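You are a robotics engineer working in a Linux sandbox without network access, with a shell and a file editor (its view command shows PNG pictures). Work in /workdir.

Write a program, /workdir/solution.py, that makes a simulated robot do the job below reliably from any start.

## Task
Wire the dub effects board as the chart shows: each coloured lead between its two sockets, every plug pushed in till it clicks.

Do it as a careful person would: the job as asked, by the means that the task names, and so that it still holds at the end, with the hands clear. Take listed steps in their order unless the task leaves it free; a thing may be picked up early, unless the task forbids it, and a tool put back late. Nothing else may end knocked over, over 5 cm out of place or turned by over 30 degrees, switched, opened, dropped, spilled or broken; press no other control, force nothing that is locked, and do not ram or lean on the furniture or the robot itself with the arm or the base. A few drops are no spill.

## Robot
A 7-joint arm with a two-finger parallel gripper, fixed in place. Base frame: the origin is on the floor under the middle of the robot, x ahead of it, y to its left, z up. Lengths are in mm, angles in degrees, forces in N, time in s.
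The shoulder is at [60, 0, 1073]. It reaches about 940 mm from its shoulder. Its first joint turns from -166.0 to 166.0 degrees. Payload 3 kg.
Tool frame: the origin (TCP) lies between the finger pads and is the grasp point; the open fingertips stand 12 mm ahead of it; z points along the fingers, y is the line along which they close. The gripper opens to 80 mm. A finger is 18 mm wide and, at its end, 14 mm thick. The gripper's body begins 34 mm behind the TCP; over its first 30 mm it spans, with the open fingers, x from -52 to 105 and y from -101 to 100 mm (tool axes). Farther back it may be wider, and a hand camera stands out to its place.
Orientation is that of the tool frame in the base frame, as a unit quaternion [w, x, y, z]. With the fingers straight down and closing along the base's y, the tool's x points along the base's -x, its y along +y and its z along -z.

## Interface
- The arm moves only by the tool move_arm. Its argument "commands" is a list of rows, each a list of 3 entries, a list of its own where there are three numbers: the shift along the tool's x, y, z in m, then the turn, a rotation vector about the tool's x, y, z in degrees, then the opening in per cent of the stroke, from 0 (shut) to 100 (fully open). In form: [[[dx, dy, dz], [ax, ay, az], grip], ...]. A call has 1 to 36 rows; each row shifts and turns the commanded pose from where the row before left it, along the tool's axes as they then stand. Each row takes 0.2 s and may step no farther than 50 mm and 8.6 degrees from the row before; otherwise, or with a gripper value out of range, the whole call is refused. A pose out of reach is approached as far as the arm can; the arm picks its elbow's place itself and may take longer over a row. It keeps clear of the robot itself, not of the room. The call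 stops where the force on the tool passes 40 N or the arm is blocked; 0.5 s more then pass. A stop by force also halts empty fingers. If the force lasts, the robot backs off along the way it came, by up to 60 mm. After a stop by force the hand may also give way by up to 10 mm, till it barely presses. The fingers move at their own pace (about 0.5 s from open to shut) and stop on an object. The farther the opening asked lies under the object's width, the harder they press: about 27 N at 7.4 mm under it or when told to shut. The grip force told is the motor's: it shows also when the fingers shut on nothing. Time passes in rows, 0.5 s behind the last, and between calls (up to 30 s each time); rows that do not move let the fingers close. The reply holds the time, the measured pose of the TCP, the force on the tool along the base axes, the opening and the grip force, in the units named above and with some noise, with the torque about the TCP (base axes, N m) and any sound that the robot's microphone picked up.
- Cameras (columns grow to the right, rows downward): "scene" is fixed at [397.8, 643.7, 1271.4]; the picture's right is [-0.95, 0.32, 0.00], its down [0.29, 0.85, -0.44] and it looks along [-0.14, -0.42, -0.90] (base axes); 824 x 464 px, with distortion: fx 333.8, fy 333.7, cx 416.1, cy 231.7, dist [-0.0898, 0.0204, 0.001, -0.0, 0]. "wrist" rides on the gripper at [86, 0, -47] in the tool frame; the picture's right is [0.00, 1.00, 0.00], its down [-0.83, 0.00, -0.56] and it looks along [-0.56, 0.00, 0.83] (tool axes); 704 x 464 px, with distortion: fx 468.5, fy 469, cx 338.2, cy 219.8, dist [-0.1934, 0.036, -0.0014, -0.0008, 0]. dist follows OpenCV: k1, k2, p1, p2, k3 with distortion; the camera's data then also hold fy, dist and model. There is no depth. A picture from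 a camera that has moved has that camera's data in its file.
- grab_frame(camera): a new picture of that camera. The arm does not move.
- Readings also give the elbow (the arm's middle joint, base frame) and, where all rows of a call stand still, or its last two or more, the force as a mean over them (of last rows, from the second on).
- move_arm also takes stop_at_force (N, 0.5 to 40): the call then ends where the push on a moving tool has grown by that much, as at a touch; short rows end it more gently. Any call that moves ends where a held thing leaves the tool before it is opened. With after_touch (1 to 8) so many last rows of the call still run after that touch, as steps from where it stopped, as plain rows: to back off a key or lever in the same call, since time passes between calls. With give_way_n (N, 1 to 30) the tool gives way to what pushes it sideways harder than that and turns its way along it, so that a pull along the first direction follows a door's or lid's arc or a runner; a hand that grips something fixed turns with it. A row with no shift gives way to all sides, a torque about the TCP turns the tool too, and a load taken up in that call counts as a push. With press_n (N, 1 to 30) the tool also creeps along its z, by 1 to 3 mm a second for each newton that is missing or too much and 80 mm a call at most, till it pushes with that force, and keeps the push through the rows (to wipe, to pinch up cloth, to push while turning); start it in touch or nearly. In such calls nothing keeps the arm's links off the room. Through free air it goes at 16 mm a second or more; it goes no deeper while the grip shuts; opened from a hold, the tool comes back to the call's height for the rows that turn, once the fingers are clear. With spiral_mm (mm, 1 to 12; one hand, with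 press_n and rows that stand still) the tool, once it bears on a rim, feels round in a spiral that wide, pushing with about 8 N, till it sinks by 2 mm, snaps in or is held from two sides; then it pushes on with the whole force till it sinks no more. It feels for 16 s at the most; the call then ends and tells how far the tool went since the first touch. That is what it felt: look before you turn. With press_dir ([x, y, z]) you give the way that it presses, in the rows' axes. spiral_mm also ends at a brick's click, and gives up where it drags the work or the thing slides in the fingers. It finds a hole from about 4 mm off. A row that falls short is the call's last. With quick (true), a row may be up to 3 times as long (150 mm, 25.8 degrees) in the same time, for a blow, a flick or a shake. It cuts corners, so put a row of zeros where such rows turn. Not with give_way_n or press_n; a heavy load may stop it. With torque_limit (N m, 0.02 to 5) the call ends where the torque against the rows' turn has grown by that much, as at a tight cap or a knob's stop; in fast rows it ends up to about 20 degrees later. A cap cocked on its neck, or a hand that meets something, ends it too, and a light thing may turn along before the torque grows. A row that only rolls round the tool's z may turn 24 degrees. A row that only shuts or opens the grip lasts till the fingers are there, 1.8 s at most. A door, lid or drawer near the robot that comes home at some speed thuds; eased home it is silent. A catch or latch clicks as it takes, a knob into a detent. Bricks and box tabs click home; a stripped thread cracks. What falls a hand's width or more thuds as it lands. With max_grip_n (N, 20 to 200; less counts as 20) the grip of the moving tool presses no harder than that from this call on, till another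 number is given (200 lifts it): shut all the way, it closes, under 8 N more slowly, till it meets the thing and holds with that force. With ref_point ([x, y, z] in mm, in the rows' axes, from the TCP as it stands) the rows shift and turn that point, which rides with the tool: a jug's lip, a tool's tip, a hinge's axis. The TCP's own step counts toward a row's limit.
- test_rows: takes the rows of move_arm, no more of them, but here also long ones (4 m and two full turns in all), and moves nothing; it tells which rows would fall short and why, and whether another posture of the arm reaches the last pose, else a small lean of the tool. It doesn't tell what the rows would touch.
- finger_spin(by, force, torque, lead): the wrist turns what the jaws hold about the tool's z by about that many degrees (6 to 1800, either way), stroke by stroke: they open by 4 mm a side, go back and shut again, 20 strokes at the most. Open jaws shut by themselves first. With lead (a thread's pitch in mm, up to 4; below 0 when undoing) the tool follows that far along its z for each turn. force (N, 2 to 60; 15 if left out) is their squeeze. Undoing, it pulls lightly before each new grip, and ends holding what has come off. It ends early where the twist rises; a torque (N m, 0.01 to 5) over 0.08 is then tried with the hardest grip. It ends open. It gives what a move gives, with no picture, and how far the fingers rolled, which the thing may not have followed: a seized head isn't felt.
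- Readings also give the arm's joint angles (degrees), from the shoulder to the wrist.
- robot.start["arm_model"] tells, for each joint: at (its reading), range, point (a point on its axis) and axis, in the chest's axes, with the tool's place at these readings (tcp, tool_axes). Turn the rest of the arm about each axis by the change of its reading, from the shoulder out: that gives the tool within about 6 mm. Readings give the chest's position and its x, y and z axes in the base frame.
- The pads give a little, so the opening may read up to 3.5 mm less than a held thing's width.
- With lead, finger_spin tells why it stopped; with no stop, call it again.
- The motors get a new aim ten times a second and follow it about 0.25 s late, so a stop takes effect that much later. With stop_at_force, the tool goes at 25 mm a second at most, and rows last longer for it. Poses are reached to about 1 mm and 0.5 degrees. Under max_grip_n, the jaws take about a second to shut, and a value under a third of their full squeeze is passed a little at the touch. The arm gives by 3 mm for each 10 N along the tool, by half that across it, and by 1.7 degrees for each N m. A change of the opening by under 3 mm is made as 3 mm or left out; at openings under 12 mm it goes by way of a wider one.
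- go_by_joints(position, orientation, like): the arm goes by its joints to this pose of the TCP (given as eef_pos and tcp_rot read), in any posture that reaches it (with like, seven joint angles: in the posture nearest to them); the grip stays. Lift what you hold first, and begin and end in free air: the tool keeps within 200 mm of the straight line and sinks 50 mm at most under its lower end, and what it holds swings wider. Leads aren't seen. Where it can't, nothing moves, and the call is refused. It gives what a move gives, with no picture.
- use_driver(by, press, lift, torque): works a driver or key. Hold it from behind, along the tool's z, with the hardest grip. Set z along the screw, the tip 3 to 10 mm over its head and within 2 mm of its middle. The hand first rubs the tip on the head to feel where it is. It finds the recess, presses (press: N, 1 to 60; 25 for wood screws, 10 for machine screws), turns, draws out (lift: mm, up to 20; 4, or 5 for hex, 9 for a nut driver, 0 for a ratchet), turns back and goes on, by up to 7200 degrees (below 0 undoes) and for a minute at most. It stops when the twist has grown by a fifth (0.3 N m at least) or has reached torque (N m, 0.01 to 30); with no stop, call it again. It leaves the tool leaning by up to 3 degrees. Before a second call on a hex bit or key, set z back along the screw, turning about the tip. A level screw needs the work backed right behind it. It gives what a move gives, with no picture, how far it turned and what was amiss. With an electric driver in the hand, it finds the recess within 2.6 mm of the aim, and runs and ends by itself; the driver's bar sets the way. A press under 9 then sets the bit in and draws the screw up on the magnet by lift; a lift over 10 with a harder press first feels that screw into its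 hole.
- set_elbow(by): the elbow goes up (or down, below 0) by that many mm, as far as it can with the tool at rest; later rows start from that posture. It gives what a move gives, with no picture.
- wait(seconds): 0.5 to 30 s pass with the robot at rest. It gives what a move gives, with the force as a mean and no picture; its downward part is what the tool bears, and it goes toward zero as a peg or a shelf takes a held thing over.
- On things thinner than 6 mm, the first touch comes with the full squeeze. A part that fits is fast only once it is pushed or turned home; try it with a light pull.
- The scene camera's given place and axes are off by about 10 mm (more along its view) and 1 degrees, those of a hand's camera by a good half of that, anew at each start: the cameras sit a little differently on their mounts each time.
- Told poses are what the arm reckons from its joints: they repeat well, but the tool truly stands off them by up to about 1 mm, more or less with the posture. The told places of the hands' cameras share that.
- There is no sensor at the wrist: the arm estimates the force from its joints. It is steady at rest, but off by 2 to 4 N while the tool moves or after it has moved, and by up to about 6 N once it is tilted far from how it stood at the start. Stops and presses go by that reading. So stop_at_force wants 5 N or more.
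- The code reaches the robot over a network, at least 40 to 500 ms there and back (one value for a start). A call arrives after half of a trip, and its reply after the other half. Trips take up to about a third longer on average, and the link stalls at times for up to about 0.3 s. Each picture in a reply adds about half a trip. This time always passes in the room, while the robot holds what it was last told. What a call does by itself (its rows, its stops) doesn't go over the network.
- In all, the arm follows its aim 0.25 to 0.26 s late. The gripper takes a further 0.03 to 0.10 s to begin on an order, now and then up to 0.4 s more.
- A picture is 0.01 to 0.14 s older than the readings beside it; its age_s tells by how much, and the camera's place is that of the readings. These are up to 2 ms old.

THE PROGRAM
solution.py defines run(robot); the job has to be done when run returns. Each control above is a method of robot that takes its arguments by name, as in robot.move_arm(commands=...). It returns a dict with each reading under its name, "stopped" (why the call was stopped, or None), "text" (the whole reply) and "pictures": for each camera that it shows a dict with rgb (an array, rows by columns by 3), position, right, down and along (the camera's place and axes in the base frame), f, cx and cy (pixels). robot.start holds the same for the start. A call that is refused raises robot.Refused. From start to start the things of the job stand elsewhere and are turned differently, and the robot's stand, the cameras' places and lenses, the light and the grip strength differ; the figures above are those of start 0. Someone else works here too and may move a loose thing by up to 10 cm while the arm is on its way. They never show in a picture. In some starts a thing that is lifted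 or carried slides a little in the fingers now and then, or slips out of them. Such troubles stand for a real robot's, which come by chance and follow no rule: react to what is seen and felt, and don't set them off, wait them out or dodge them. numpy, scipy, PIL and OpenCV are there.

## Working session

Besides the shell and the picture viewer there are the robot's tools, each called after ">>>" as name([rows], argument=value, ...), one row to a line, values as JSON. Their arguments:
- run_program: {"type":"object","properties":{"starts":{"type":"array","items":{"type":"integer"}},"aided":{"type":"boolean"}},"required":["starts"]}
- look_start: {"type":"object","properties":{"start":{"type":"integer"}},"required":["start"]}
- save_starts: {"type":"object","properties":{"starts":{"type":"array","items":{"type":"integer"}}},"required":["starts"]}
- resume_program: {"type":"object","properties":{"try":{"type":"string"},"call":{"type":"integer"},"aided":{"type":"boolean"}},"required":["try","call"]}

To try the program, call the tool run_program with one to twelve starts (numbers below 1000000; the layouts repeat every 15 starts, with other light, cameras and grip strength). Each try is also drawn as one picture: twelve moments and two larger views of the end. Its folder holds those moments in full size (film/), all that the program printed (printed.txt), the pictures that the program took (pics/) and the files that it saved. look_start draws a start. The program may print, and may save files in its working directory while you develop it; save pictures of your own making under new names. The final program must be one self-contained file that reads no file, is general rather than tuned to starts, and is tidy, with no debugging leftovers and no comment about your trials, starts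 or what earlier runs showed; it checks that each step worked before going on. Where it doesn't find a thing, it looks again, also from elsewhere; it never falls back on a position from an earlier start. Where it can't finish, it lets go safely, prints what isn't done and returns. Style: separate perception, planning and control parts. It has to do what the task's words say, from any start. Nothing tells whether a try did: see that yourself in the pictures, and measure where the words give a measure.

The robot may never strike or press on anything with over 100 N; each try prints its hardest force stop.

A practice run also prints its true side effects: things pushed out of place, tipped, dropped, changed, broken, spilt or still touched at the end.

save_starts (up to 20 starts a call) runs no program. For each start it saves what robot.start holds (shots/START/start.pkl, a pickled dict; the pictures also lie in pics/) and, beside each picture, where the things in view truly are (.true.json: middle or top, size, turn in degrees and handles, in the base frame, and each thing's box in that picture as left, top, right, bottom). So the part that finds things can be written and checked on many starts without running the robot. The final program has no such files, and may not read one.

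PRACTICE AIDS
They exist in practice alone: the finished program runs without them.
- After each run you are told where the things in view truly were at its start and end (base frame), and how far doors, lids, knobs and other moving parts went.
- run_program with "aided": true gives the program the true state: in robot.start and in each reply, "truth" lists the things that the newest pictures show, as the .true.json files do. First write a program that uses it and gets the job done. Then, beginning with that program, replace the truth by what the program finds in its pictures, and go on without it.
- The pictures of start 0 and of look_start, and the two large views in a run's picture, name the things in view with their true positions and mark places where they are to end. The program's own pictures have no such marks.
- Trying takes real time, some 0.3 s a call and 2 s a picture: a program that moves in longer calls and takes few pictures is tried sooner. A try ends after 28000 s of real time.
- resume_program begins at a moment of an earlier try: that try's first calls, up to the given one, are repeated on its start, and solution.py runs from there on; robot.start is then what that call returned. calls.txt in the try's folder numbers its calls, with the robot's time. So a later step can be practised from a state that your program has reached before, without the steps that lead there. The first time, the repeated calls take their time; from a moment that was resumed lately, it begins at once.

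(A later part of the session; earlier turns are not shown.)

```bash
cd /workdir && cat runs/033_start415/notes.txt | head -80; sed -n 70,125p runs/033_start415/moves.txt; cat tmp/t74.py; cat dev/show.py
```

```text
[11] find_board [439.65156010217976, 467.8576449320247, 770.2500723589843] -45.16902445843753 [-6.223390489023564, 1.1538970616802227, -5.303999370006415, 0.0023993805179716257, 0.0010029887570477082, 0.003229497578947948]
[19] find_leads red(-253,23,-32) yellow(333,-73,-32) green(-455,-70,-32) white(-366,24,-32) blue(281,49,-32)
[23] look_round red (-253,23,-32) ['(-249,18,-32)h-62d1s1.00', '(-285,10,-33)h-86d-2s1.00'] T:
[25] plug_again (-250,18,-32)h-61d-0s1.00 T:
[27] plug_again (-250,17,-32)h-61d-2s0.99 T:
[33] pick open28 slide24 shove0 cost2.0 yaw-61 dz1.2 t60 at(-256,30,14) F(0,0,-1) gap13.7 q(60,51,14,87,-15,44,6)
[36] held_plug sw94 reach53.1 grip(0.1,6.6) tip[53.  -0.6  2.6] sc1.19 n2 
[41] swing_upright t82 at(-205,-35,61) F(1,1,-1) gap13.9 q(58,39,19,100,-35,59,-39)
[44] held_plug sw4 reach55.0 grip(-7.3,6.2) tip[-3.5 -0.1 61.1] sc1.42 n2 
[48] lay_out t102 at(-118,1,139) F(1,1,0) gap13.9 q(38,27,25,110,-15,47,-64)
[53] held_plug sw5 reach55.3 grip(-7.4,6.3) tip[-3.   0.  61.4] sc1.41 n2 
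[58] feed_pin SAMPLER OUT yaw0 t119 at(-110,1,51) F(1,1,3) gap13.9 q(39,36,22,111,-14,35,-66)
[64]    ! move_arm  snap t124 at(-110,0,32) F(0,0,8) gap13.9 q(39,38,21,111,-15,33,-66)
[67] push_home SAMPLER OUT True t127 at(-110,-1,31) F(2,3,6) gap13.9 q(39,38,21,111,-16,32,-66)
[71] height_in_socket SAMPLER OUT 0.5
[76] look_round red (-290,0,345) ['(-265,31,-25)h-156d12s1.00'] T:
[78] plug_again (-266,32,-25)h-156d11s1.00 T:
[80] plug_again (-266,33,-27)h-157d11s1.00 T:
[85] pick open28 slide0 shove0 cost0.8 yaw-157 dz1.0 t167 at(-254,38,18) F(0,0,-1) gap13.9 q(81,51,-11,85,12,45,87)
[88] held_plug sw79 reach52.6 grip(0.4,3.4) tip[52.2 -0.2 13. ] sc1.13 n2 
[92] SETBACK stand_upright/swing_upright the fingers don't hold just a plug's barrel t187 at(-195,-36,43) F(0,0,-1) gap3.8 q(60,39,15,101,-33,55,-39)
[94] recover t196 at(-195,-37,210) F(0,-1,-2) gap23.8 q(58,24,19,100,-26,70,-47)
[95]    ! move_arm  thud t201 at(-215,-105,206) F(-1,-1,-1) gap79.9 q(60,13,14,116,3,57,42)
[98] look_round red (-195,-36,43) ['(-254,-9,-31)h-104d10s0.70'] T:
[100] plug_again (-254,-9,-31)h-104d9s1.00 T:
[102] plug_again (-255,-9,-32)h-99d9s0.99 T:
[104]    ! move_arm  thud, thud t220 at(-257,-19,-27) F(1,-1,3) gap28.1 q(69,49,6,97,-8,35,43)
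[108] pick open28 slide24 shove0 cost2.0 yaw-99 dz1.4 t226 at(-253,4,13) F(2,-1,0) gap13.7 q(67,46,6,94,-7,40,42)
[111] held_plug sw80 reach51.6 grip(0.5,3.0) tip[51.3  0.  12.3] sc1.29 n2 
[116] swing_upright t247 at(-204,-35,56) F(1,-2,-1) gap13.9 q(56,40,21,100,-37,59,-37)
[119] held_plug sw5 reach49.9 grip(-4.3,6.1) tip[-0.2  0.4 55.8] sc1.25 n2 
[125] held_plug sw5 reach50.1 grip(-4.3,6.0) tip[-0.3  0.1 56. ] sc1.32 n2 
[130] feed_pin FILTER IN yaw0 t274 at(-61,0,46) F(-1,3,3) gap13.9 q(32,36,24,113,-16,34,-70)
[136]    ! move_arm  snap t279 at(-63,0,26) F(0,-1,8) gap13.9 q(33,38,23,113,-18,32,-69)
[139] push_home FILTER IN True t282 at(-63,0,26) F(3,6,5) gap13.9 q(33,38,23,113,-18,31,-69)
[143] height_in_socket FILTER IN 1.0
[143] wire red ======== t294 at(-60,-2,211) F(0,0,0) gap24.0 q(25,18,32,112,-6,52,-75)
[148] look_round blue (281,49,-32) ['(241,49,-33)h-100d3s1.00', '(281,42,-32)h-97d-1s1.00'] T:
[150] plug_again (240,48,-33)h-99d3s1.00 T:
[152] plug_again (241,49,-33)h-99d-2s0.94 T:
[157] pick open28 slide0 shove0 cost0.1 yaw-99 dz1.1 t321 at(243,62,13) F(0,-2,0) gap13.7 q(40,47,-12,93,13,41,-14)
[160] held_plug sw89 reach51.6 grip(-0.0,5.9) tip[51.6 -0.3  7.2] sc1.27 n2 
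[165] swing_upright t341 at(204,-35,60) F(0,-1,0) gap13.9 q(47,32,-22,113,41,51,43)
[168] held_plug sw5 reach53.1 grip(-6.5,6.3) tip[-1.7 -0.2 59.1] sc1.48 n2 
[172] lay_out t362 at(117,0,141) F(0,-1,-1) gap13.9 q(64,23,-25,115,14,45,76)
[177] held_plug sw6 reach52.9 grip(-6.6,6.4) tip[-1.4 -0.5 59. ] sc1.36 n2 
[182] feed_pin ECHO IN yaw-180 t378 at(111,1,48) F(0,1,2) gap13.9 q(65,34,-24,116,13,34,79)
[188]    ! move_arm  snap t384 at(111,1,29) F(-3,-1,12) gap13.9 q(64,36,-23,115,14,32,79)
[191] push_home ECHO IN True t386 at(111,0,29) F(4,2,6) gap13.9 q(65,36,-23,115,14,31,79)
[195] height_in_socket ECHO IN 0.0
[200] look_round blue (290,0,345) ['(296,-30,-30)h-36d0s0.99'] T:
[202] plug_again (297,-30,-30)h-39d0s1.00 T:
[204] plug_again (296,-30,-32)h-38d-3s0.97 T:
[209] pick open28 slide0 shove0 cost0.0 yaw-38 dz1.3 t422 at(286,-22,14) F(1,0,-1) gap13.7 q(18,38,6,111,-7,32,-69)
[212] held_plug sw93 reach51.5 grip(0.1,6.6) tip[51.5 -0.3  3.5] sc1.41 n2 
[217] swing_upright t446 at(205,-35,61) F(-1,1,-1) gap13.9 q(43,31,-17,114,38,49,45)
[220] held_plug sw6 reach53.1 grip(-7.3,6.4) tip[-2.  -0.2 59.3] sc1.40 n2 
[226] held_plug sw6 reach53.0 grip(-7.4,6.5) tip[-1.4 -0.4 59.2] sc1.30 n2 
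[231] feed_pin SEND yaw-180 t471 at(47,81,49) F(0,-2,3) gap13.9 q(66,44,-21,95,11,43,87)
[237]    ! move_arm  snap t477 at(48,80,30) F(0,0,9) gap13.9 q(65,46,-20,95,12,42,87)
[240] push_home SEND True t480 at(48,80,29) F(4,3,5) gap13.9 q(66,46,-21,95,14,41,86)
[244] height_in_socket SEND 0.5
[244] wire blue ======== t491 at(48,78,211) F(2,-1,-2) gap24.0 q(69,30,-26,94,7,60,88)
[248] look_round white (-366,24,-32) [] T:
[252] look_round white (-330,0,0) [] T:
[256] look_round white (330,0,0) [] T:
[260] look_round white (0,20,0) ['(34,161,-15)h75d45s0.63', '(-27,170,-25)h72d47s0.62'] T:
[264] look_round white (-520,0,0) [] T:
[268] look_round white (520,0,0) [] T:
[272] look_round white (-400,160,0) [] T:
[276] look_round white (400,160,0) [] T:
[280] look_round white (0,-130,0) [] T:
[287] inspect 4 {} [] 
[287] recover t589 at(-57,-56,221) F(2,0,0) gap79.9 q(56,5,3,126,-12,46,73)
[291] look_round white (-366,24,-32) [] T:
[295] look_round white (-330,0,0) [] T:
[299] look_round white (330,0,0) [] T:
[303] look_round white (0,20,0) [] T:
[307] look_round white (-520,0,0) [] T:
[311] look_round white (520,0,0) [] T:
[99] pick_up/hover move_arm 16 t212 aim[-136.6  -76.6  206.5] at[-250.7    3.5   82.2] F[-0.  1.  1.] gap28.1 q(68,38,6,97,-5,45,45)  
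[101] pick_up/hover move_arm 5 t215 aim[-250.4    3.2   82.2] at[-251.     3.7    7.4] F[1.2 0.1 0.5] gap28.1 q(68,47,5,94,-6,39,45)  
[103] pick_up/pick move_arm 2 t217 aim[-251.     3.7    7.4] at[-257.7  -19.3   -2.8] F[1.1 0.9 0.9] gap28.1 q(68,46,6,98,-7,36,43)  
[104] pick_up/pick move_arm 10 t220 aim[-257.2  -19.7   -2.8] at[-257.3  -19.1  -27.1] F[1.4 0.1 3.3] gap28.1 q(69,49,6,97,-8,35,43) thud, thud 
[105] pick_up/pick move_arm 10 t223 aim[-257.2  -19.7  -27.8] at[-253.4    4.6  -25.6] F[ 1.5 -1.1 -0.2] gap28.1 q(68,51,6,92,-8,38,42)  
[106] pick_up/pick move_arm 1 t224 aim[-253.3    3.9  -25.1] at[-253.4    4.2  -26.6] F[ 1.5 -0.6  0.4] gap28.1 q(68,51,6,92,-8,37,42)  
[107] pick_up/pick move_arm 1 t225 aim[-253.3    3.9  -26.4] at[-253.4    4.2  -26.4] F[ 1.6 -0.4  0.5] gap13.7 q(68,51,6,92,-8,38,42)  
[108] pick_up/pick move_arm 3 t226 aim[-253.3    3.9  -26.4] at[-253.2    4.    12.5] F[2.  0.6 0.2] gap13.7 q(67,46,6,94,-7,40,42)  
[110] measure_grip/withdraw move_arm 1 t228 aim[-253.3    3.9   13.6] at[-253.2    4.5   38.1] F[ 0.8  0.8 -1.4] gap13.7 q(67,44,6,95,-7,42,42)  
[112] swing_upright/withdraw move_arm 2 t233 aim[-253.3    3.9   38.6] at[-253.3    4.3   79.5] F[ 2.4 -0.3  0.4] gap13.7 q(66,39,7,96,-6,46,41)  
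[113] stand_upright/swing_upright move_arm 18 t238 aim[-253.3    3.9   80. ] at[-229.6  -34.8   53.6] F[-0.2 -1.3  0.5] gap13.7 q(24,46,45,114,-17,24,-62)  
[114] stand_upright/swing_upright move_arm 2 t239 aim[-229.9  -35.4   54. ] at[-229.7  -34.4   23. ] F[ 0.3 -0.3  0.6] gap13.7 q(26,50,42,113,-19,22,-62)  
[115] stand_upright/swing_upright move_arm 28 t245 aim[-229.9  -35.4   24. ] at[-198.   -35.    42.9] F[-6.8 -1.3  0.9] gap13.9 q(55,41,21,101,-37,57,-37)  
[116] stand_upright/swing_upright move_arm 4 t247 aim[-194.   -35.4   42.2] at[-203.6  -35.4   56.1] F[ 2.1 -0.7 -1.4] gap13.9 q(56,40,21,100,-37,59,-37)  
[118] measure_grip/withdraw move_arm 1 t249 aim[-204.   -35.4   57.2] at[-203.5  -34.8   81.5] F[ 2.2 -1.1 -1.8] gap13.9 q(55,37,22,100,-36,61,-39)  
[120] insert/withdraw move_arm 3 t255 aim[-204.   -35.4   82.2] at[-204.6  -34.7  139.4] F[ 2.3 -0.4 -1.4] gap13.9 q(54,32,24,100,-33,66,-42)  
[121] wire/insert move_arm 9 t258 aim[-204.   -35.4  140. ] at[-61.4   1.  140.1] F[ 0.6  0.5 -0.4] gap13.9 q(29,25,28,114,-10,43,-72)  
[122] wire/insert move_arm 1 t259 aim[-61.2   0.4 140. ] at[-61.4   1.3 130.9] F[ 1.7  1.1 -0.6] gap13.9 q(29,26,28,114,-11,42,-72)  
[124] measure_grip/withdraw move_arm 1 t261 aim[-61.2   0.4 130.6] at[-61.2   0.9 155.9] F[ 1.   0.7 -1.5] gap13.9 q(28,23,29,114,-10,45,-73)  
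[126] wire/insert move_arm 4 t266 aim[-61.2   0.4 155.6] at[-61.5   1.  135.8] F[ 0.1  0.5 -0.5] gap13.9 q(29,26,28,114,-11,43,-72)  
[127] insert/feed_pin move_arm 5 t268 aim[-61.2   0.1 135.8] at[-61.2   1.1 101. ] F[ 1.1  1.1 -0.3] gap13.9 q(30,29,27,114,-13,39,-71)  
[128] insert/feed_pin move_arm 5 t270 aim[-61.2   0.1 100.8] at[-61.7   1.4  62.9] F[ 0.1 -0.3  0.5] gap13.9 q(31,34,25,114,-16,36,-70)  
[129] insert/feed_pin move_arm 1 t271 aim[-61.2   0.1  62.8] at[-61.6   1.4  63. ] F[ 0.1 -0.3  0.5] gap13.9 q(31,34,25,114,-16,36,-70)  
[130] insert/feed_pin move_arm 8 t274 aim[-61.6   1.4  63. ] at[-61.3   0.2  45.5] F[-3.1  1.4  2.6] gap13.9 q(32,36,24,113,-16,34,-70)  
[131] insert/push_home move_arm 1 t275 aim[-61.2   0.1  44.8] at[-61.5   0.3  42.1] F[-2.  -1.2  5. ] gap13.9 q(32,36,24,113,-17,34,-69)  
[132] insert/push_home move_arm 1 t276 aim[-62.    0.5  40.8] at[-61.8   0.3  38.4] F[-0.8 -1.1  5.5] gap13.9 q(32,37,24,113,-17,34,-69)  
[133] insert/push_home move_arm 1 t276 aim[-62.5   0.2  36.8] at[-61.9   0.   37. ] F[ 1.4 -1.   9.2] gap13.9 q(32,37,24,113,-17,33,-69)  
[134] insert/push_home move_arm 1 t277 aim[-62.7  -0.1  32.8] at[-62.1   0.2  35.6] F[ 1.5 -2.2 13.9] gap13.9 q(32,37,24,113,-17,33,-69)  
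[135] insert/push_home move_arm 1 t278 aim[-62.4  -0.3  28.8] at[-62.1   0.   30.1] F[0.7 0.3 9.8] gap13.9 q(33,37,23,113,-18,32,-69)  
[136] insert/push_home move_arm 1 t279 aim[-62.   -0.9  26. ] at[-62.5   0.2  25.7] F[ 0.9 -1.1  8. ] gap13.9 q(33,38,23,113,-18,32,-69) snap 
[137] insert/push_home move_arm 1 t280 aim[-61.8  -0.8  22. ] at[-62.5   0.   25.6] F[ 1.8 -2.5 15.6] gap13.9 q(33,38,23,113,-18,32,-69)  
[138] insert/push_home move_arm 1 t281 aim[-61.6  -1.1  18. ] at[-62.5   0.   25.6] F[ 0.4 -2.8 19.4] gap13.9 q(33,38,23,113,-18,32,-69)  
[139] insert/push_home move_arm 1 t282 aim[-61.2  -1.7  15.8] at[-62.5  -0.3  25.6] F[-2.1  6.2  4.6] gap13.9 q(33,38,23,113,-18,31,-69)  
[140] insert/release move_arm 1 t284 aim[-61.1  -2.4  22.4] at[-62.1  -0.3  26.4] F[1.6 1.  1.3] gap24.0 q(32,38,23,113,-18,31,-69)  
[141] insert/release move_arm 18 t288 aim[-61.1  -2.4  22.4] at[-60.7  -2.7  93. ] F[1.  0.6 0. ] gap24.0 q(29,30,27,115,-14,39,-71)  
[143] release/withdraw move_arm 5 t294 aim[-61.1  -2.4  92.4] at[-60.2  -1.8 210.6] F[-0.1  0.4  0. ] gap24.0 q(25,18,32,112,-6,52,-75)  
[144] wire/look_round go_by_joints 0 t295 aim[-61.1  -2.4 210. ] at[-60.3  -2.  211.4] F[ 0.8 -0.2 -0.3] gap24.0 q(52,15,3,112,5,51,-82)  
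[145] wire/look_round move_arm 21 t301 aim[-60.3  -2.  211.4] at[240.4  -8.6 206.9] F[ 1.  -1.3  0.2] gap79.9 q(45,22,-20,102,11,65,11)  
[147] wire/look_round move_arm 13 t304 aim[240.3  -9.3 206.5] at[322.4  -8.8 206.9] F[ 0.9 -0.2 -0.1] gap79.9 q(34,25,-12,98,-2,62,-57)  
[149] pick_up/hover move_arm 12 t310 aim[322.3  -9.3 206.5] at[243.6  61.   82. ] F[ 1.  -0.3 -0.9] gap27.6 q(41,40,-13,95,11,47,-12)  
[151] pick_up/hover move_arm 5 t313 aim[243.   61.4  82.2] at[242.9  60.7   7. ] F[-0.4  1.1 -0.9] gap27.6 q(41,48,-12,93,14,41,-14)  
[153] pick_up/pick move_arm 1 t315 aim[242.9  60.7   7. ] at[242.2  62.4  -2.3] F[ 0.4 -1.1  0.1] gap27.6 q(40,49,-12,92,14,40,-14)  
[154] pick_up/pick move_arm 10 t317 aim[242.7  61.9  -2.8] at[242.2  61.9 -27.3] F[ 0.1  1.6 -0.2] gap27.6 q(40,52,-11,91,14,38,-14)  
[155] pick_up/pick move_arm 1 t318 aim[242.7  61.9 -27.8] at[242.4  61.7 -26.5] F[ 0.1  0.6 -1.1] gap27.6 q(40,52,-11,91,14,38,-14)  
[156] pick_up/pick move_arm 1 t319 aim[242.7  61.9 -26.6] at[242.4  62.4 -26.7] F[ 0.1 -0.1 -0.4] gap13.7 q(40,52,-11,91,14,38,-15)  
[157] pick_up/pick move_arm 3 t321 aim[242.7  61.9 -26.6] at[242.5  61.7  13.2] F[ 1.1 -1.  -0.2] gap13.7 q(40,47,-12,93,13,41,-14)  
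[159] measure_grip/withdraw move_arm 1 t323 aim[242.7  61.9  13.4] at[242.9  61.9  38.1] F[-0.4  0.4 -0.8] gap13.7 q(40,44,-12,94,13,43,-14)  
[161] swing_upright/withdraw move_arm 2 t328 aim[242.7  61.9  38.4] at[242.6  62.3  80.3] F[ 0.1 -0.2 -1.3] gap13.7 q(41,40,-13,94,11,47,-13)  
[162] stand_upright/swing_upright move_arm 16 t332 aim[242.7  61.9  80. ] at[232.1 -34.4  49.7] F[ 1.7  0.  -1. ] gap13.7 q(83,44,-49,122,16,26,74)  
[163] stand_upright/swing_upright move_arm 2 t333 aim[232.  -34.6  49.9] at[231.6 -33.8  19.5] F[ 0.8 -0.2 -1.4] gap13.7 q(80,48,-45,120,17,23,74)  
[164] stand_upright/swing_upright move_arm 32 t340 aim[232.  -34.6  19.9] at[197.7 -34.6  46.8] F[ 6.4 -0.3  0.8] gap13.9 q(48,33,-21,113,42,49,43)  
[165] stand_upright/swing_upright move_arm 4 t341 aim[194.5 -34.6  45.1] at[204.2 -34.7  59.9] F[ 0.9 -0.7 -0.5] gap13.9 q(47,32,-22,113,41,51,43)  
[167] measure_grip/withdraw move_arm 1 t344 aim[204.5 -34.6  60.1] at[204.7 -34.6  85.2] F[ 0.9 -0.6 -0.8] gap13.9 q(48,29,-22,113,39,53,45)  
[169] lay_out/withdraw move_arm 5 t352 aim[204.5 -34.6  85.1] at[204.6 -34.7 210. ] F[ 1.7 -0.6 -0.5] gap13.9 q(49,17,-25,112,29,64,54)  
[170] wire/lay_out move_arm 12 t355 aim[204.5 -34.6 210. ] at[289.5   0.1 345.1] F[ 0.3 -0.1 -1.1] gap13.9 q(52,17,-32,92,9,74,64)  
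[171] wire/lay_out move_arm 3 t356 aim[290.   0. 345.] at[289.5   0.1 345.1] F[ 0.2 -0.2 -1.1] gap13.9 q(52,17,-32,92,9,74,64)  
exec(open('/workdir/dev/load.py').read())
import glob
out=[]
for r in sys.argv[1:]:
    for d in sorted(glob.glob(f'runs/{r}_start*')):
        s=int(d.split('start')[1]); L=logof(int(r),s); b,m,tc=camof(int(r),s)
        for i,l in enumerate(L[:-1]):
            if l['tag'].endswith('pick_up/measure_grip') and L[i+1]['tag']==l['tag'] and L[i-1]['tag']!=l['tag']:
                v1,v2=View(l['pic'],m,tc),View(L[i+1]['pic'],m,tc)
                px=np.stack(np.meshgrid(np.arange(4,700,3.0),np.arange(4,460,3.0)),-1)
                pts=v2.on_level(px,b.table_z+4).reshape(px.shape[:2]+(3,))
                back=v1.pixels(pts); ok=v1.inside(back,2)
                for c in COLOURS:
                    if c==l['colour']: continue
                    m1,m2=lead_mask(v1,c),lead_mask(v2,c)
                    now=sample(m2,px)>0.6
                    same=sample(cv2.dilate(m1,np.ones((7,7),np.uint8)),px)>0.5
                    table=sample(cv2.dilate(m1,np.ones((15,15),np.uint8)),back)>0.3
                    ride=now&same&~table&ok
                    hand=(px[...,1]>350)&(abs(px[...,0]-350)<170)
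                    ride&=~hand
                    out.append((int(ride.sum()),r,s,l['call'],L[i+1]['call'],l['colour'],c))
out.sort(reverse=True); pickle.dump(out,open('tmp/ride.pkl','wb'))
print(len(out)//4)
for o in out[:30]: print(o)
exec(open('/workdir/dev/load.py').read())
# show.py run start cols scale call call ...   (nearest picture at or after the call)
run,s,cols,scale=int(sys.argv[1]),int(sys.argv[2]),int(sys.argv[3]),float(sys.argv[4]); L=logof(run,s); ims=[];lab=[]
for c in sys.argv[5:]:
    l=min(L,key=lambda l:abs(l['call']-int(c)-0.1)); im=bgr(l['pic']['rgb']); ims.append(np.uint8(255*(im/255)**0.8)); lab.append(f"{l['call']} {l['tag'].split('/')[-1]}")
mont(ims,cols,'/workdir/tmp/a.png',scale,lab)
```

```bash
cd /workdir && cat src/20_view.py src/40_plugs.py
```

```text
# ---------------------------------------------------------------------- perception: pictures

class View:
    """One picture with its camera.

    `mount` corrects the told place by a shift and a turn (rad); `table` is the table's colour.
    """

    def __init__(self, picture, mount=np.zeros(6), table=None):
        self.table = table
        self.rgb = np.asarray(picture["rgb"])
        left, _, right = np.linalg.svd(np.column_stack([picture[k] for k in ("right", "down", "along")]))
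        self.told = Pose(np.array(picture["position"], float), left @ right)
        self.focal = np.array([picture["f"], picture.get("fy", picture["f"])], float)
        self.centre = np.array([picture["cx"], picture["cy"]], float)
        self.dist = np.array(picture.get("dist", np.zeros(5)), float)
        self.smooth = np.sqrt(cv2.GaussianBlur(self.rgb.astype(np.float32), (0, 0), 0.7) + 4)
        self.linear = cv2.GaussianBlur((self.rgb.astype(np.float32) / 255) ** 2.2, (0, 0), 0.7)
        self.masks = {}
        self.remount(mount)

    def remount(self, mount):
        self.at = self.told.world(mount[:3])
        self.axes = self.told.axes @ Rotation.from_rotvec(mount[3:]).as_matrix()
        return self

    def seen_from(self, pose):
        """The same picture with its camera placed in another frame."""
        view = copy(self)
        view.at, view.axes = pose.local(self.at), pose.axes.T @ self.axes
        return view

    def pixels(self, points):
        """Where points show in the picture; those far outside the field land far outside it."""
        local = (np.asarray(points, float) - self.at) @ self.axes
        depth = np.maximum(local[..., 2], 1e-3)
        x, y = local[..., 0] / depth, local[..., 1] / depth
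        k1, k2, p1, p2, k3 = self.dist
        r2 = np.minimum(x * x + y * y, 3.0)
        gain = 1 + r2 * (k1 + r2 * (k2 + r2 * k3))
        bent = np.stack([x * gain + 2 * p1 * x * y + p2 * (r2 + 2 * x * x),
                         y * gain + 2 * p2 * x * y + p1 * (r2 + 2 * y * y)], -1)
        return np.clip(bent * self.focal + self.centre, -9000, 9000)

    def rays(self, pixels):
        matrix = np.array([[self.focal[0], 0, self.centre[0]], [0, self.focal[1], self.centre[1]], [0, 0, 1]])
        flat = np.asarray(pixels, float).reshape(-1, 2)
        if len(flat):
            flat = cv2.undistortPointsIter(flat[:, None], matrix, self.dist, None, None, (3, 30, 1e-8))[:, 0]
        return unit(np.column_stack([flat, np.ones(len(flat))]) @ self.axes.T)

    def on_level(self, pixels, z):
        rays = self.rays(pixels)
        return self.at + rays * ((z - self.at[2]) / np.minimum(rays[:, 2], -1e-3))[:, None]

    def inside(self, pixels, margin=0):
        height, width = self.rgb.shape[:2]
        return ((pixels[..., 0] >= margin) & (pixels[..., 0] <= width - 1 - margin)
                & (pixels[..., 1] >= margin) & (pixels[..., 1] <= height - 1 - margin))

    def unwarp(self, image, points):
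        """The image's values at a grid of points in space."""
        return sample(image, self.pixels(points))


def sample(image, pixels, outside=0.0):
    """Interpolated values of an image at an array of pixels of any shape."""
    flat = np.asarray(pixels, np.float32).reshape(-1, 2)
    count = len(flat)
    flat = np.pad(flat, ((0, 1024 - count % 1024), (0, 0))).reshape(-1, 1024, 2)
    values = cv2.remap(image, flat, None, cv2.INTER_LINEAR, borderValue=(outside,) * 4)
    return values.reshape((-1,) + image.shape[2:])[:count].reshape(pixels.shape[:-1] + image.shape[2:])


def grid(frame, us, vs, height=0.0):
    """Points of a frame's plane: rows follow `vs`, columns `us`."""
    u, v = np.meshgrid(us, vs)
    return frame.world(np.stack([u, v, np.full_like(u, height, float)], -1))


def ramp(value, low, high):
    return np.clip((value - low) / (high - low), 0.0, 1.0).astype(np.float32)


def hue_sat_value(rgb):
    hsv = cv2.cvtColor(np.asarray(rgb, np.float32) / 255, cv2.COLOR_RGB2HSV)
    return hsv[..., 0], hsv[..., 1], hsv[..., 2]


def near_hue(hue, middle, full, none):
    return ramp(np.abs(wrap(hue - middle)), none, full)


def tint_of(rgb):
    """How blue and how green colours are, whatever their brightness."""
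    red, green, blue = np.moveaxis(np.log(np.asarray(rgb, np.float32) + 2), -1, 0)
    return np.stack([blue - red, green - (red + blue) / 2], -1)


# --------------------------------------------------------------------- perception: the plugs

def whiteness(view):
    """White plastic is less yellow than the table, in the light as in the shade."""
    rgb = cv2.GaussianBlur(view.rgb.astype(np.float32), (0, 0), 0.9)
    tint = tint_of(rgb) - tint_of(view.table)
    table = tint[np.linalg.norm(tint, axis=2) < 0.06]
    blue, green = np.moveaxis(tint - (np.median(table, axis=0) if len(table) > 2000 else 0), 2, 0)
    light = rgb[..., 1] / view.table[1]
    neutral = ramp(blue, 0.05, 0.12) * ramp(np.abs(green + 0.04), 0.12, 0.07) * ramp(light, 0.3, 0.45)
    return np.maximum(neutral * ramp(blue - 0.08 * ramp(light, 0.7, 1.0), 0.31, 0.25), ramp(rgb.min(axis=2), 232, 246))


def lead_mask(view, colour):
    """How much each pixel looks like this lead, from 0 to 1."""
    if colour not in view.masks and colour == "white":
        view.masks[colour] = whiteness(view)
    elif colour not in view.masks:
        hue, sat, value = hue_sat_value(cv2.GaussianBlur(view.rgb, (0, 0), 0.7))
        least = 0.48 if colour == "yellow" else 0.38
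        mask = near_hue(hue, *LEAD_HUES[colour]) * ramp(sat, least, least + 0.14) * ramp(value, 0.03, 0.08)
        brightest = cv2.dilate(mask * value, np.ones((5, 5), np.uint8))     # colour bleeds into a dark ground
        view.masks[colour] = mask * ramp(value / (brightest + 0.01), 0.4, 0.65)
    return view.masks[colour]


# Points of a plug's outline: along its sides as (distance from the tip, radius), round the
# barrel's shoulder and round the tip as angles from the middle.
SIDES = np.array([(s, BARREL_RADIUS) for s in (32.5, 35, 37.5, 41, 45, 50, 55, 60)]
                 + [(68, 4.3), (72, 3.9), (76, 3.5)] + [(s, PIN_RADIUS) for s in (4, 8, 12, 16, 20)])
SHOULDER_ANGLES = np.array([-58, -44, -32, 32, 44, 58])
TIP_ANGLES = np.array([-40, -20, 0, 20, 40])
BARREL, BOOT, PIN, SHOULDER, TIP = range(5)
OUTLINE_PART = np.array(2 * (8 * [BARREL] + 3 * [BOOT] + 5 * [PIN]) + 6 * [SHOULDER] + 5 * [TIP])


def outline(view, tips, axes):
    """The outlines of plugs (n of them) in a picture: pixels and outward steps of 1 mm, (n, k, 2)."""
    tips, axes = tips[:, None], axes[:, None]
    offset = view.at - tips
    ahead = np.sum(offset * axes, -1, keepdims=True)
    away = np.maximum(np.linalg.norm(offset - ahead * axes, axis=-1, keepdims=True), 1.1 * BARREL_RADIUS)
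    facing = unit(offset - ahead * axes)
    side = np.cross(axes, facing)
    s, radius = SIDES[:, :1], SIDES[:, 1:]
    points, normals = [], []
    for sign in (1, -1):
        normals.append(radius / away * facing + sign * np.sqrt(1 - (radius / away) ** 2) * side)
        points.append(tips - s * axes + radius * normals[-1])
    half = np.where(ahead + PIN_LENGTH < 0, 1.0, -1.0)
    angles = SHOULDER_ANGLES[:, None]
    rim = (BARREL_RADIUS - 0.4) * (half * cosd(angles) * facing + sind(angles) * side)
    points.append(tips - (PIN_LENGTH + 0.4) * axes + rim)
    outward = np.cross(half * cosd(angles) * side - sind(angles) * facing, view.at - points[-1])
    normals.append(unit(outward * np.sign(np.sum(outward * axes, -1, keepdims=True))))
    ball = tips - PIN_RADIUS * axes
    onward = unit(np.cross(unit(view.at - ball), side))
    onward *= np.sign(np.sum(onward * axes, -1, keepdims=True))
    normals.append(cosd(TIP_ANGLES[:, None]) * onward + sind(TIP_ANGLES[:, None]) * side)
    points.append(ball + PIN_RADIUS * normals[-1])
    points, normals = np.concatenate(points, 1), np.concatenate(normals, 1)
    pixels = view.pixels(points)
    return pixels, view.pixels(points + normals) - pixels


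def outline_of(view, plug):
    return [part[0] for part in outline(view, plug.tip[None], plug.axis[None])]


def plug_fit(views, colour, tips, axes, margin):
    """How well plugs fit the lead's colour, up to 1: coloured `margin` inside the outline, not outside."""
    total, seen = np.zeros(len(tips)), np.zeros(len(tips))
    for view in views:
        mask = lead_mask(view, colour)
        pixels, outward = outline(view, tips, axes)
        inner, outer = sample(mask, pixels - margin * outward), sample(mask, pixels + margin * outward)
        contrast = inner * (1 - outer)
        middle = view.pixels(tips[:, None] - np.arange(35, 62, 5.0)[:, None] * axes[:, None])
        core = sample(mask, middle).mean(1)
        if colour == "white":       # a pin has the tint of white plastic, but is darker
            light = view.linear[..., 1].copy()
            barrel_light = sample(light, middle).mean(1, keepdims=True) + 1e-3
            inner *= ramp(sample(light, pixels - outward) / barrel_light, 0.4, 0.7)
        parts = [contrast[:, OUTLINE_PART == part].mean(1) for part in (BARREL, BOOT, SHOULDER)]
        bare_pin = 1 - np.maximum(inner, outer)[:, OUTLINE_PART == PIN].mean(1)
        shown = view.inside(pixels[:, OUTLINE_PART == BARREL], 2).all(1)
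        total += shown * core * (0.42 * parts[0] + 0.18 * parts[1] + 0.2 * parts[2] + 0.2 * bare_pin)
        seen += shown
    return total / np.maximum(seen, min(2, len(views)))


def polish_plug(views, colour, plug, floor, flat=False):
    """The best fit near a rough plug, by a search that narrows step by step."""
    random = np.random.default_rng(0)
    middle, axis = plug.middle, plug.axis
    freedom = np.array([1.0, 1.0, 0.0 if flat else 1.0])
    for spread in np.geomspace(4.0, 0.25, 12):
        middles = middle + random.normal(0, spread, (160, 3)) * freedom
        axes = unit(axis + random.normal(0, spread / 18, (160, 3)) * freedom)
        middles[:, 2] = np.maximum(middles[:, 2], floor - 2)
        fits = plug_fit(views, colour, middles + PLUG_MIDDLE * axes, axes, np.clip(spread, 1.0, 2.5))
        best = np.argsort(-fits)[:10]
        middle, axis = middles[best].mean(0), unit(axes[best].mean(0))
    tip = middle + PLUG_MIDDLE * axis
    return Plug(tip, axis, float(plug_fit(views, colour, tip[None], axis[None], 2.0)[0]))


def thickness(view, colour):
    """Each pixel's distance to the edge of the lead's colour, as an angle of view (rad)."""
    solid = cv2.morphologyEx(np.uint8(lead_mask(view, colour) > 0.45), cv2.MORPH_CLOSE, np.ones((3, 3), np.uint8))
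    return cv2.GaussianBlur(cv2.distanceTransform(solid, cv2.DIST_L2, 5), (0, 0), 1.0) / view.focal[0]


def radius_at(view, thick, points):
    """How far the lead's colour reaches round points in space, in mm."""
    return view.unwarp(thick, points) * ((points - view.at) @ view.axes[:, 2])


def lying_guesses(views, colour, floor, allowed):
    """Rough plugs that lie on the table, alone or side by side."""
    maps = [thickness(view, colour) for view in views]
    points = views[0].on_level(3 * np.argwhere(maps[0][::3, ::3] >= 0.008)[:, ::-1], floor)
    points = points[allowed(points) & np.all([radius_at(*pair, points) > 4.0 for pair in zip(views, maps)], axis=0)]
    directions = np.array([level(yaw) for yaw in range(0, 360, 12)])
    middles = np.repeat(points[::len(points) // 150 + 1], len(directions), axis=0)
    axes = np.tile(directions, (len(middles) // len(directions), 1))
    tips, guesses = middles + PLUG_MIDDLE * axes, []
    fits = plug_fit(views, colour, tips, axes, 2.5)
    while len(guesses) < 5 and fits.max(initial=0.0) > 0.3:
        best = np.argmax(fits)
        guesses.append(Plug(tips[best], axes[best], fits[best]))
        fits[(np.linalg.norm(middles - middles[best], axis=1) < 11) & (axes @ axes[best] > 0.3)] = 0
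    return guesses


def barrel_spots(views, colour, floor, allowed):
    """Points in space at which the views show something of the colour that is as thick as a barrel."""
    maps, heights = [thickness(view, colour) for view in views], floor + np.arange(0, 150, 3.0)
    spots = []
    for view, thick in zip(views, maps):
        ridge = (thick >= cv2.dilate(thick, np.ones((7, 7), np.uint8))) & (thick > 0.008)
        points = np.stack([view.on_level(np.argwhere(ridge)[:, ::-1], z) for z in heights], 1)
        radii = np.array([radius_at(*pair, points) for pair in zip(views, maps)])
        fit = np.mean(ramp(radii, 3.0, 6.3) * ramp(radii, 12.0, 9.0), axis=0) * allowed(points)
        fit -= 0.0005 * np.arange(len(heights))
        spots += [(row.max(), line[row.argmax()]) for row, line in zip(fit, points) if row.max() > 0.55]
    chosen = []
    for _, point in sorted(spots, key=lambda spot: -spot[0]):
        if all(np.linalg.norm(point - other) > 12 for other in chosen):
            chosen.append(point)
    return chosen[:24]


def raised_guesses(views, colour, floor, allowed):
    """Rough plugs at any height and in any direction."""
    directions = spread_directions(220)
    axes = np.tile(directions, (3, 1))
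    reach = PLUG_MIDDLE + np.repeat([-7.0, 0.0, 7.0], len(directions))[:, None]
    guesses = []
    for spot in barrel_spots(views, colour, floor, allowed):
        fits = plug_fit(views, colour, spot + reach * axes, axes, 2.5)
        for _ in range(2):
            best = np.argmax(fits)
            guesses.append(Plug(spot + reach[best] * axes[best], axes[best], fits[best]))
            fits[axes @ axes[best] > 0.3] = 0
    return [plug for plug in best_first(guesses)[:8] if plug.score > 0.3]


def best_first(plugs):
    return sorted(plugs, key=lambda plug: -plug.score)


def find_plugs(views, colour, table_z, allowed):
    """The plugs of a colour that the views show at allowed places, best first.

    One view finds those that lie on the table; any other pose takes two views from different places.
    """
    floor, flat = table_z + BARREL_RADIUS, len(views) == 1
    guesses = lying_guesses(views, colour, floor, allowed)
    guesses += [] if flat else raised_guesses(views, colour, floor, allowed)
    plugs = []
    for plug in best_first(polish_plug(views, colour, guess, floor, flat) for guess in guesses):
        new = all(np.linalg.norm(plug.middle - other.middle) > 12 for other in plugs)
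        if new and plug.score > 0.55 and allowed(plug.middle):
            plugs.append(plug)
    return plugs


SIZE_DOUBT = 0.015      # by how much blur and glare tend to change a plug's size in a picture


def edges_near(view, colour, plug, reach):
    """The likeliest edge within `reach` of each outline point: its pixel, normal and clearness."""
    pixels, outward = outline_of(view, plug)
    normals, scale = unit(outward), np.median(np.linalg.norm(outward, axis=1))
    width = reach * scale + 1.0
    steps = np.arange(-np.ceil(width) - 2.5, np.ceil(width) + 2.6, 0.5)
    along = normals[:, ::-1] * [1, -1] * 0.5 * scale
    lines = pixels[:, None] + steps[:, None] * normals[:, None]

    def steps_in(image):
        profile = sum(sample(image, lines + shift * along[:, None]) for shift in (-1, 0, 1)) / 3
        return profile[:, 4:] - profile[:, :-4]

    metal = (OUTLINE_PART == PIN) | (OUTLINE_PART == TIP)
    colour_ends = -np.where(metal[:, None], 0.5 * steps_in(lead_mask(view, "white")), steps_in(lead_mask(view, colour)))
    change = np.linalg.norm(steps_in(view.smooth), axis=2)
    change = np.minimum(change, 2.0) + 0.2 * change + 3 * np.maximum(colour_ends, 0)
    steps, each = steps[2:-2], np.arange(len(pixels))
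    peaks = (change[:, 3:-3] >= change[:, 4:-2]) & (change[:, 3:-3] >= change[:, 2:-4])
    best = 3 + np.argmax(peaks * change[:, 3:-3] * np.exp(-0.7 * (steps[3:-3] / width) ** 2), axis=1)
    clear = ramp(change[each, best], 0.15, 0.8) * peaks.any(axis=1) * view.inside(pixels, 4)
    # Blur mixes light, so an edge is in its true place only in the linear picture.
    change = np.linalg.norm(steps_in(view.linear), axis=2)
    best += np.argmax([change[each, best + k] for k in range(-2, 3)], axis=0) - 2
    a, b, c = (change[each, best + k] for k in (-1, 0, 1))
    offset = steps[best] + 0.25 * np.clip((a - c) / np.minimum(a - 2 * b + c, -1e-9), -1, 1)
    return pixels + offset[:, None] * normals, normals, clear


def fit_edges(views, colour, plug, expected=lambda guess: [], shown=1.0):
    """The plug whose outline lies on the edges in the views, and the share of edges that agree.

    `expected` gives what else is known of the plug, as misses in standard deviations. The plug may
    show a little too large or too small, as if it were nearer or farther; that is fitted too.
    """
    across = np.array(normals_of(plug.axis))

    def plug_of(x):
        axis = unit(plug.axis + x[3:5] @ across / 30)
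        return Plug(plug.middle + x[:3] + PLUG_MIDDLE * axis, axis, plug.score)

    def shown_in(view, x):
        guess = plug_of(x)
        return Plug(guess.tip + x[5] * SIZE_DOUBT * (guess.at(PIN_LENGTH) - view.at), guess.axis)

    def misses(x):
        return np.concatenate([np.sum((outline_of(view, shown_in(view, x))[0] - found) * normals, axis=1)
                               for view, (found, normals, _) in zip(views, edges)])

    def residuals(x):
        miss = misses(x)
        return np.r_[weights * miss / np.sqrt(1 + (miss / tolerance) ** 2) / 0.7, expected(plug_of(x)), x[:5] / 8, x[5]]

    x = np.zeros(6)
    for reach, tolerance in ((1.6, 3.0), (1.0, 1.5), (0.5, 1.0)):
        edges = [edges_near(view, colour, shown_in(view, x), reach) for view in views]
        weights = np.concatenate([clear * shown for _, _, clear in edges])
        x = least_squares(residuals, x, method="lm", max_nfev=60).x
    agreeing = np.sum(weights * (np.abs(misses(x)) < 1.2)) / np.sum(shown * np.ones((len(views), len(OUTLINE_PART))))
    return plug_of(x), float(agreeing)


def plug_again(view, colour, plug):
    """A plug's place from a closer view, its height and dip being known; None if it isn't there."""
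    def as_before(guess):
        return [(guess.middle[2] - plug.middle[2]) / 0.4, (guess.axis[2] - plug.axis[2]) / 0.02]

    found, agreeing = fit_edges([view], colour, polish_plug([view], colour, plug, -np.inf, flat=True), as_before)
    return found if agreeing > 0.3 and found.score > 0.35 else None


FRONT = np.r_[SIDES[:, 0], SIDES[:, 0], np.zeros(11)] < 40      # the outline's points that the fingers don't hide


def edge_contrast(view, pixels, outward):
    """How much the picture changes across an outline at each of its points, up to 1."""
    inner, outer = (sample(view.smooth, pixels + margin * outward) for margin in (-0.7, 0.7))
    return ramp(np.linalg.norm(inner - outer, axis=2), 0.2, 2.0) ** 0.7


def front_fit(views, colour, tips, axes):
    """How well the fronts of held plugs stand out in views that differ only in their background."""
    pixels, outward = (part[:, FRONT] for part in outline(views[0], tips, axes))
    parts, contrasts = OUTLINE_PART[FRONT], [edge_contrast(view, pixels, outward) for view in views]
    contrast = (np.mean(contrasts, axis=0) + np.min(contrasts, axis=0)) / 2
    mask = sum(lead_mask(view, colour) for view in views) / len(views)
    coloured = sample(mask, pixels - outward) * (1 - sample(mask, pixels + outward))
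    return (sum(weight * contrast[:, parts == part].mean(1)
                for part, weight in ((BARREL, 0.25), (SHOULDER, 0.25), (PIN, 0.3), (TIP, 0.2)))
            + 0.5 * coloured[:, (parts == BARREL) | (parts == SHOULDER)].mean(1))


def held_plug(views, colour, expected, spread):
    """The plug between the fingers, from views in the tool frame.

    Its swing, reach and offset are likely within `spread` of those of `expected`, unless it has slid.
    """
    def surprise(swing, reach, offset):
        return np.stack([swing - expected.swing, reach - expected.reach, offset - expected.offset], -1) / spread

    def unlikelihood(*measures):
        return np.log1p(np.sum(surprise(*measures) ** 2, -1) / 2)

    def between_pads(guess):
        miss = surprise(guess.swing, guess.reach, guess.offset)
        return np.r_[guess.at(guess.reach)[1] / 1.0, guess.axis[1] / 0.02, 2 * miss / np.sqrt(1 + miss @ miss / 9)]

    def refined(tip, axis):
        plug, agreeing = fit_edges(views, colour, Plug(tip, axis), between_pads, FRONT * 1.0)
        fit = front_fit(views, colour, plug.tip[None], plug.axis[None])[0]
        plug.score = 0.6 * (agreeing + fit) - 0.03 * unlikelihood(plug.swing, plug.reach, plug.offset)
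        return plug

    swing, reach, offset = (a.ravel() for a in np.meshgrid(np.arange(-32, 116, 3.0), np.arange(38, 70, 1.0),
                                                           np.arange(-11, 11.1, 1.0)))
    plugs, found = held_as(swing, reach, offset), []
    for count in (1, 4):        # the first fit tells how far to the side the plug seems to be
        tips = plugs.tip + [0.0, found[0].at(20)[1] if found else 0.0, 0.0]
        promise = front_fit(views, colour, tips, plugs.axis) - 0.04 * unlikelihood(swing, reach, offset)
        for _ in range(count):
            best = np.argmax(promise)
            found.append(refined(tips[best], plugs.axis[best]))
            promise[(np.linalg.norm(tips - tips[best], axis=1) < 3) & (np.abs(swing - swing[best]) < 9)] = -1
    return max(found, key=lambda plug: plug.score)
```

```bash
cd /workdir && python3 dev/show.py 33 415 3 0.6 80 86 87 96 98 100 && cp tmp/a.png tmp/b.png && sed -n 58,70p runs/033_start415/moves.txt; python3 tmp/t74.py 31 33 2>&1 | tail -32
```

```text
[83] pick_up/pick move_arm 1 t165 aim[-254.7   37.6  -22.9] at[-254.3   38.1  -21.7] F[ 0.7 -0.6 -0.8] gap28.1 q(80,56,-11,83,13,43,87)  
[84] pick_up/pick move_arm 1 t166 aim[-254.7   37.6  -22.2] at[-254.3   38.   -21.9] F[ 0.4 -0.6 -0.4] gap13.9 q(80,56,-11,83,13,43,87)  
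[85] pick_up/pick move_arm 3 t167 aim[-254.7   37.6  -22.2] at[-254.2   37.6   17.7] F[-0.6  0.1 -1.1] gap13.9 q(81,51,-11,85,12,45,87)  
[87] measure_grip/withdraw move_arm 1 t170 aim[-254.7   37.6   17.8] at[-254.5   38.3   42.6] F[ 0.1 -1.5  0.9] gap13.9 q(82,49,-13,86,13,47,87)  
[89] swing_upright/withdraw move_arm 2 t174 aim[-254.7   37.6   42.8] at[-254.5   38.1   79.6] F[ 1.1 -1.2  0.5] gap13.9 q(82,45,-14,86,12,50,87)  
[90] stand_upright/swing_upright move_arm 25 t180 aim[-254.7   37.6   80. ] at[-231.1  -36.    54.8] F[ 0.6 -0.1  0.4] gap13.9 q(28,44,42,115,-9,23,-67)  
[91] stand_upright/swing_upright move_arm 2 t181 aim[-230.4  -35.8   55. ] at[-230.8  -35.5   24.9] F[1.1 0.4 0.6] gap13.9 q(30,47,39,114,-10,20,-67)  
[92] stand_upright/swing_upright move_arm 27 t187 aim[-230.4  -35.8   25. ] at[-195.1  -35.7   43.4] F[-0.5 -0.1 -1.4] gap3.8 q(60,39,15,101,-33,55,-39)  
[93] wire/recover move_arm 1 t189 aim[-194.4  -35.8   43.6] at[-194.7  -36.1   43.2] F[-0.5 -0.6 -1. ] gap23.8 q(60,39,15,101,-33,55,-39)  
[94] recover/withdraw move_arm 7 t196 aim[-194.4  -35.8   43.6] at[-194.9  -37.3  209.5] F[ 0.4 -0.8 -1.8] gap23.8 q(58,24,19,100,-26,70,-47)  
[95] wire/look_round move_arm 17 t201 aim[-194.4  -35.8  210. ] at[-215.  -105.3  205.8] F[ 0.1 -1.1 -0.6] gap79.9 q(60,13,14,116,3,57,42) thud 
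[97] wire/look_round move_arm 13 t204 aim[-213.6 -104.7  206.5] at[-137.6  -77.9  206.3] F[ 0.1  0.2 -1.1] gap79.9 q(54,12,14,117,-8,58,-27)  
[99] pick_up/hover move_arm 16 t212 aim[-136.6  -76.6  206.5] at[-250.7    3.5   82.2] F[-0.  1.  1.] gap28.1 q(68,38,6,97,-5,45,45)  
0
```

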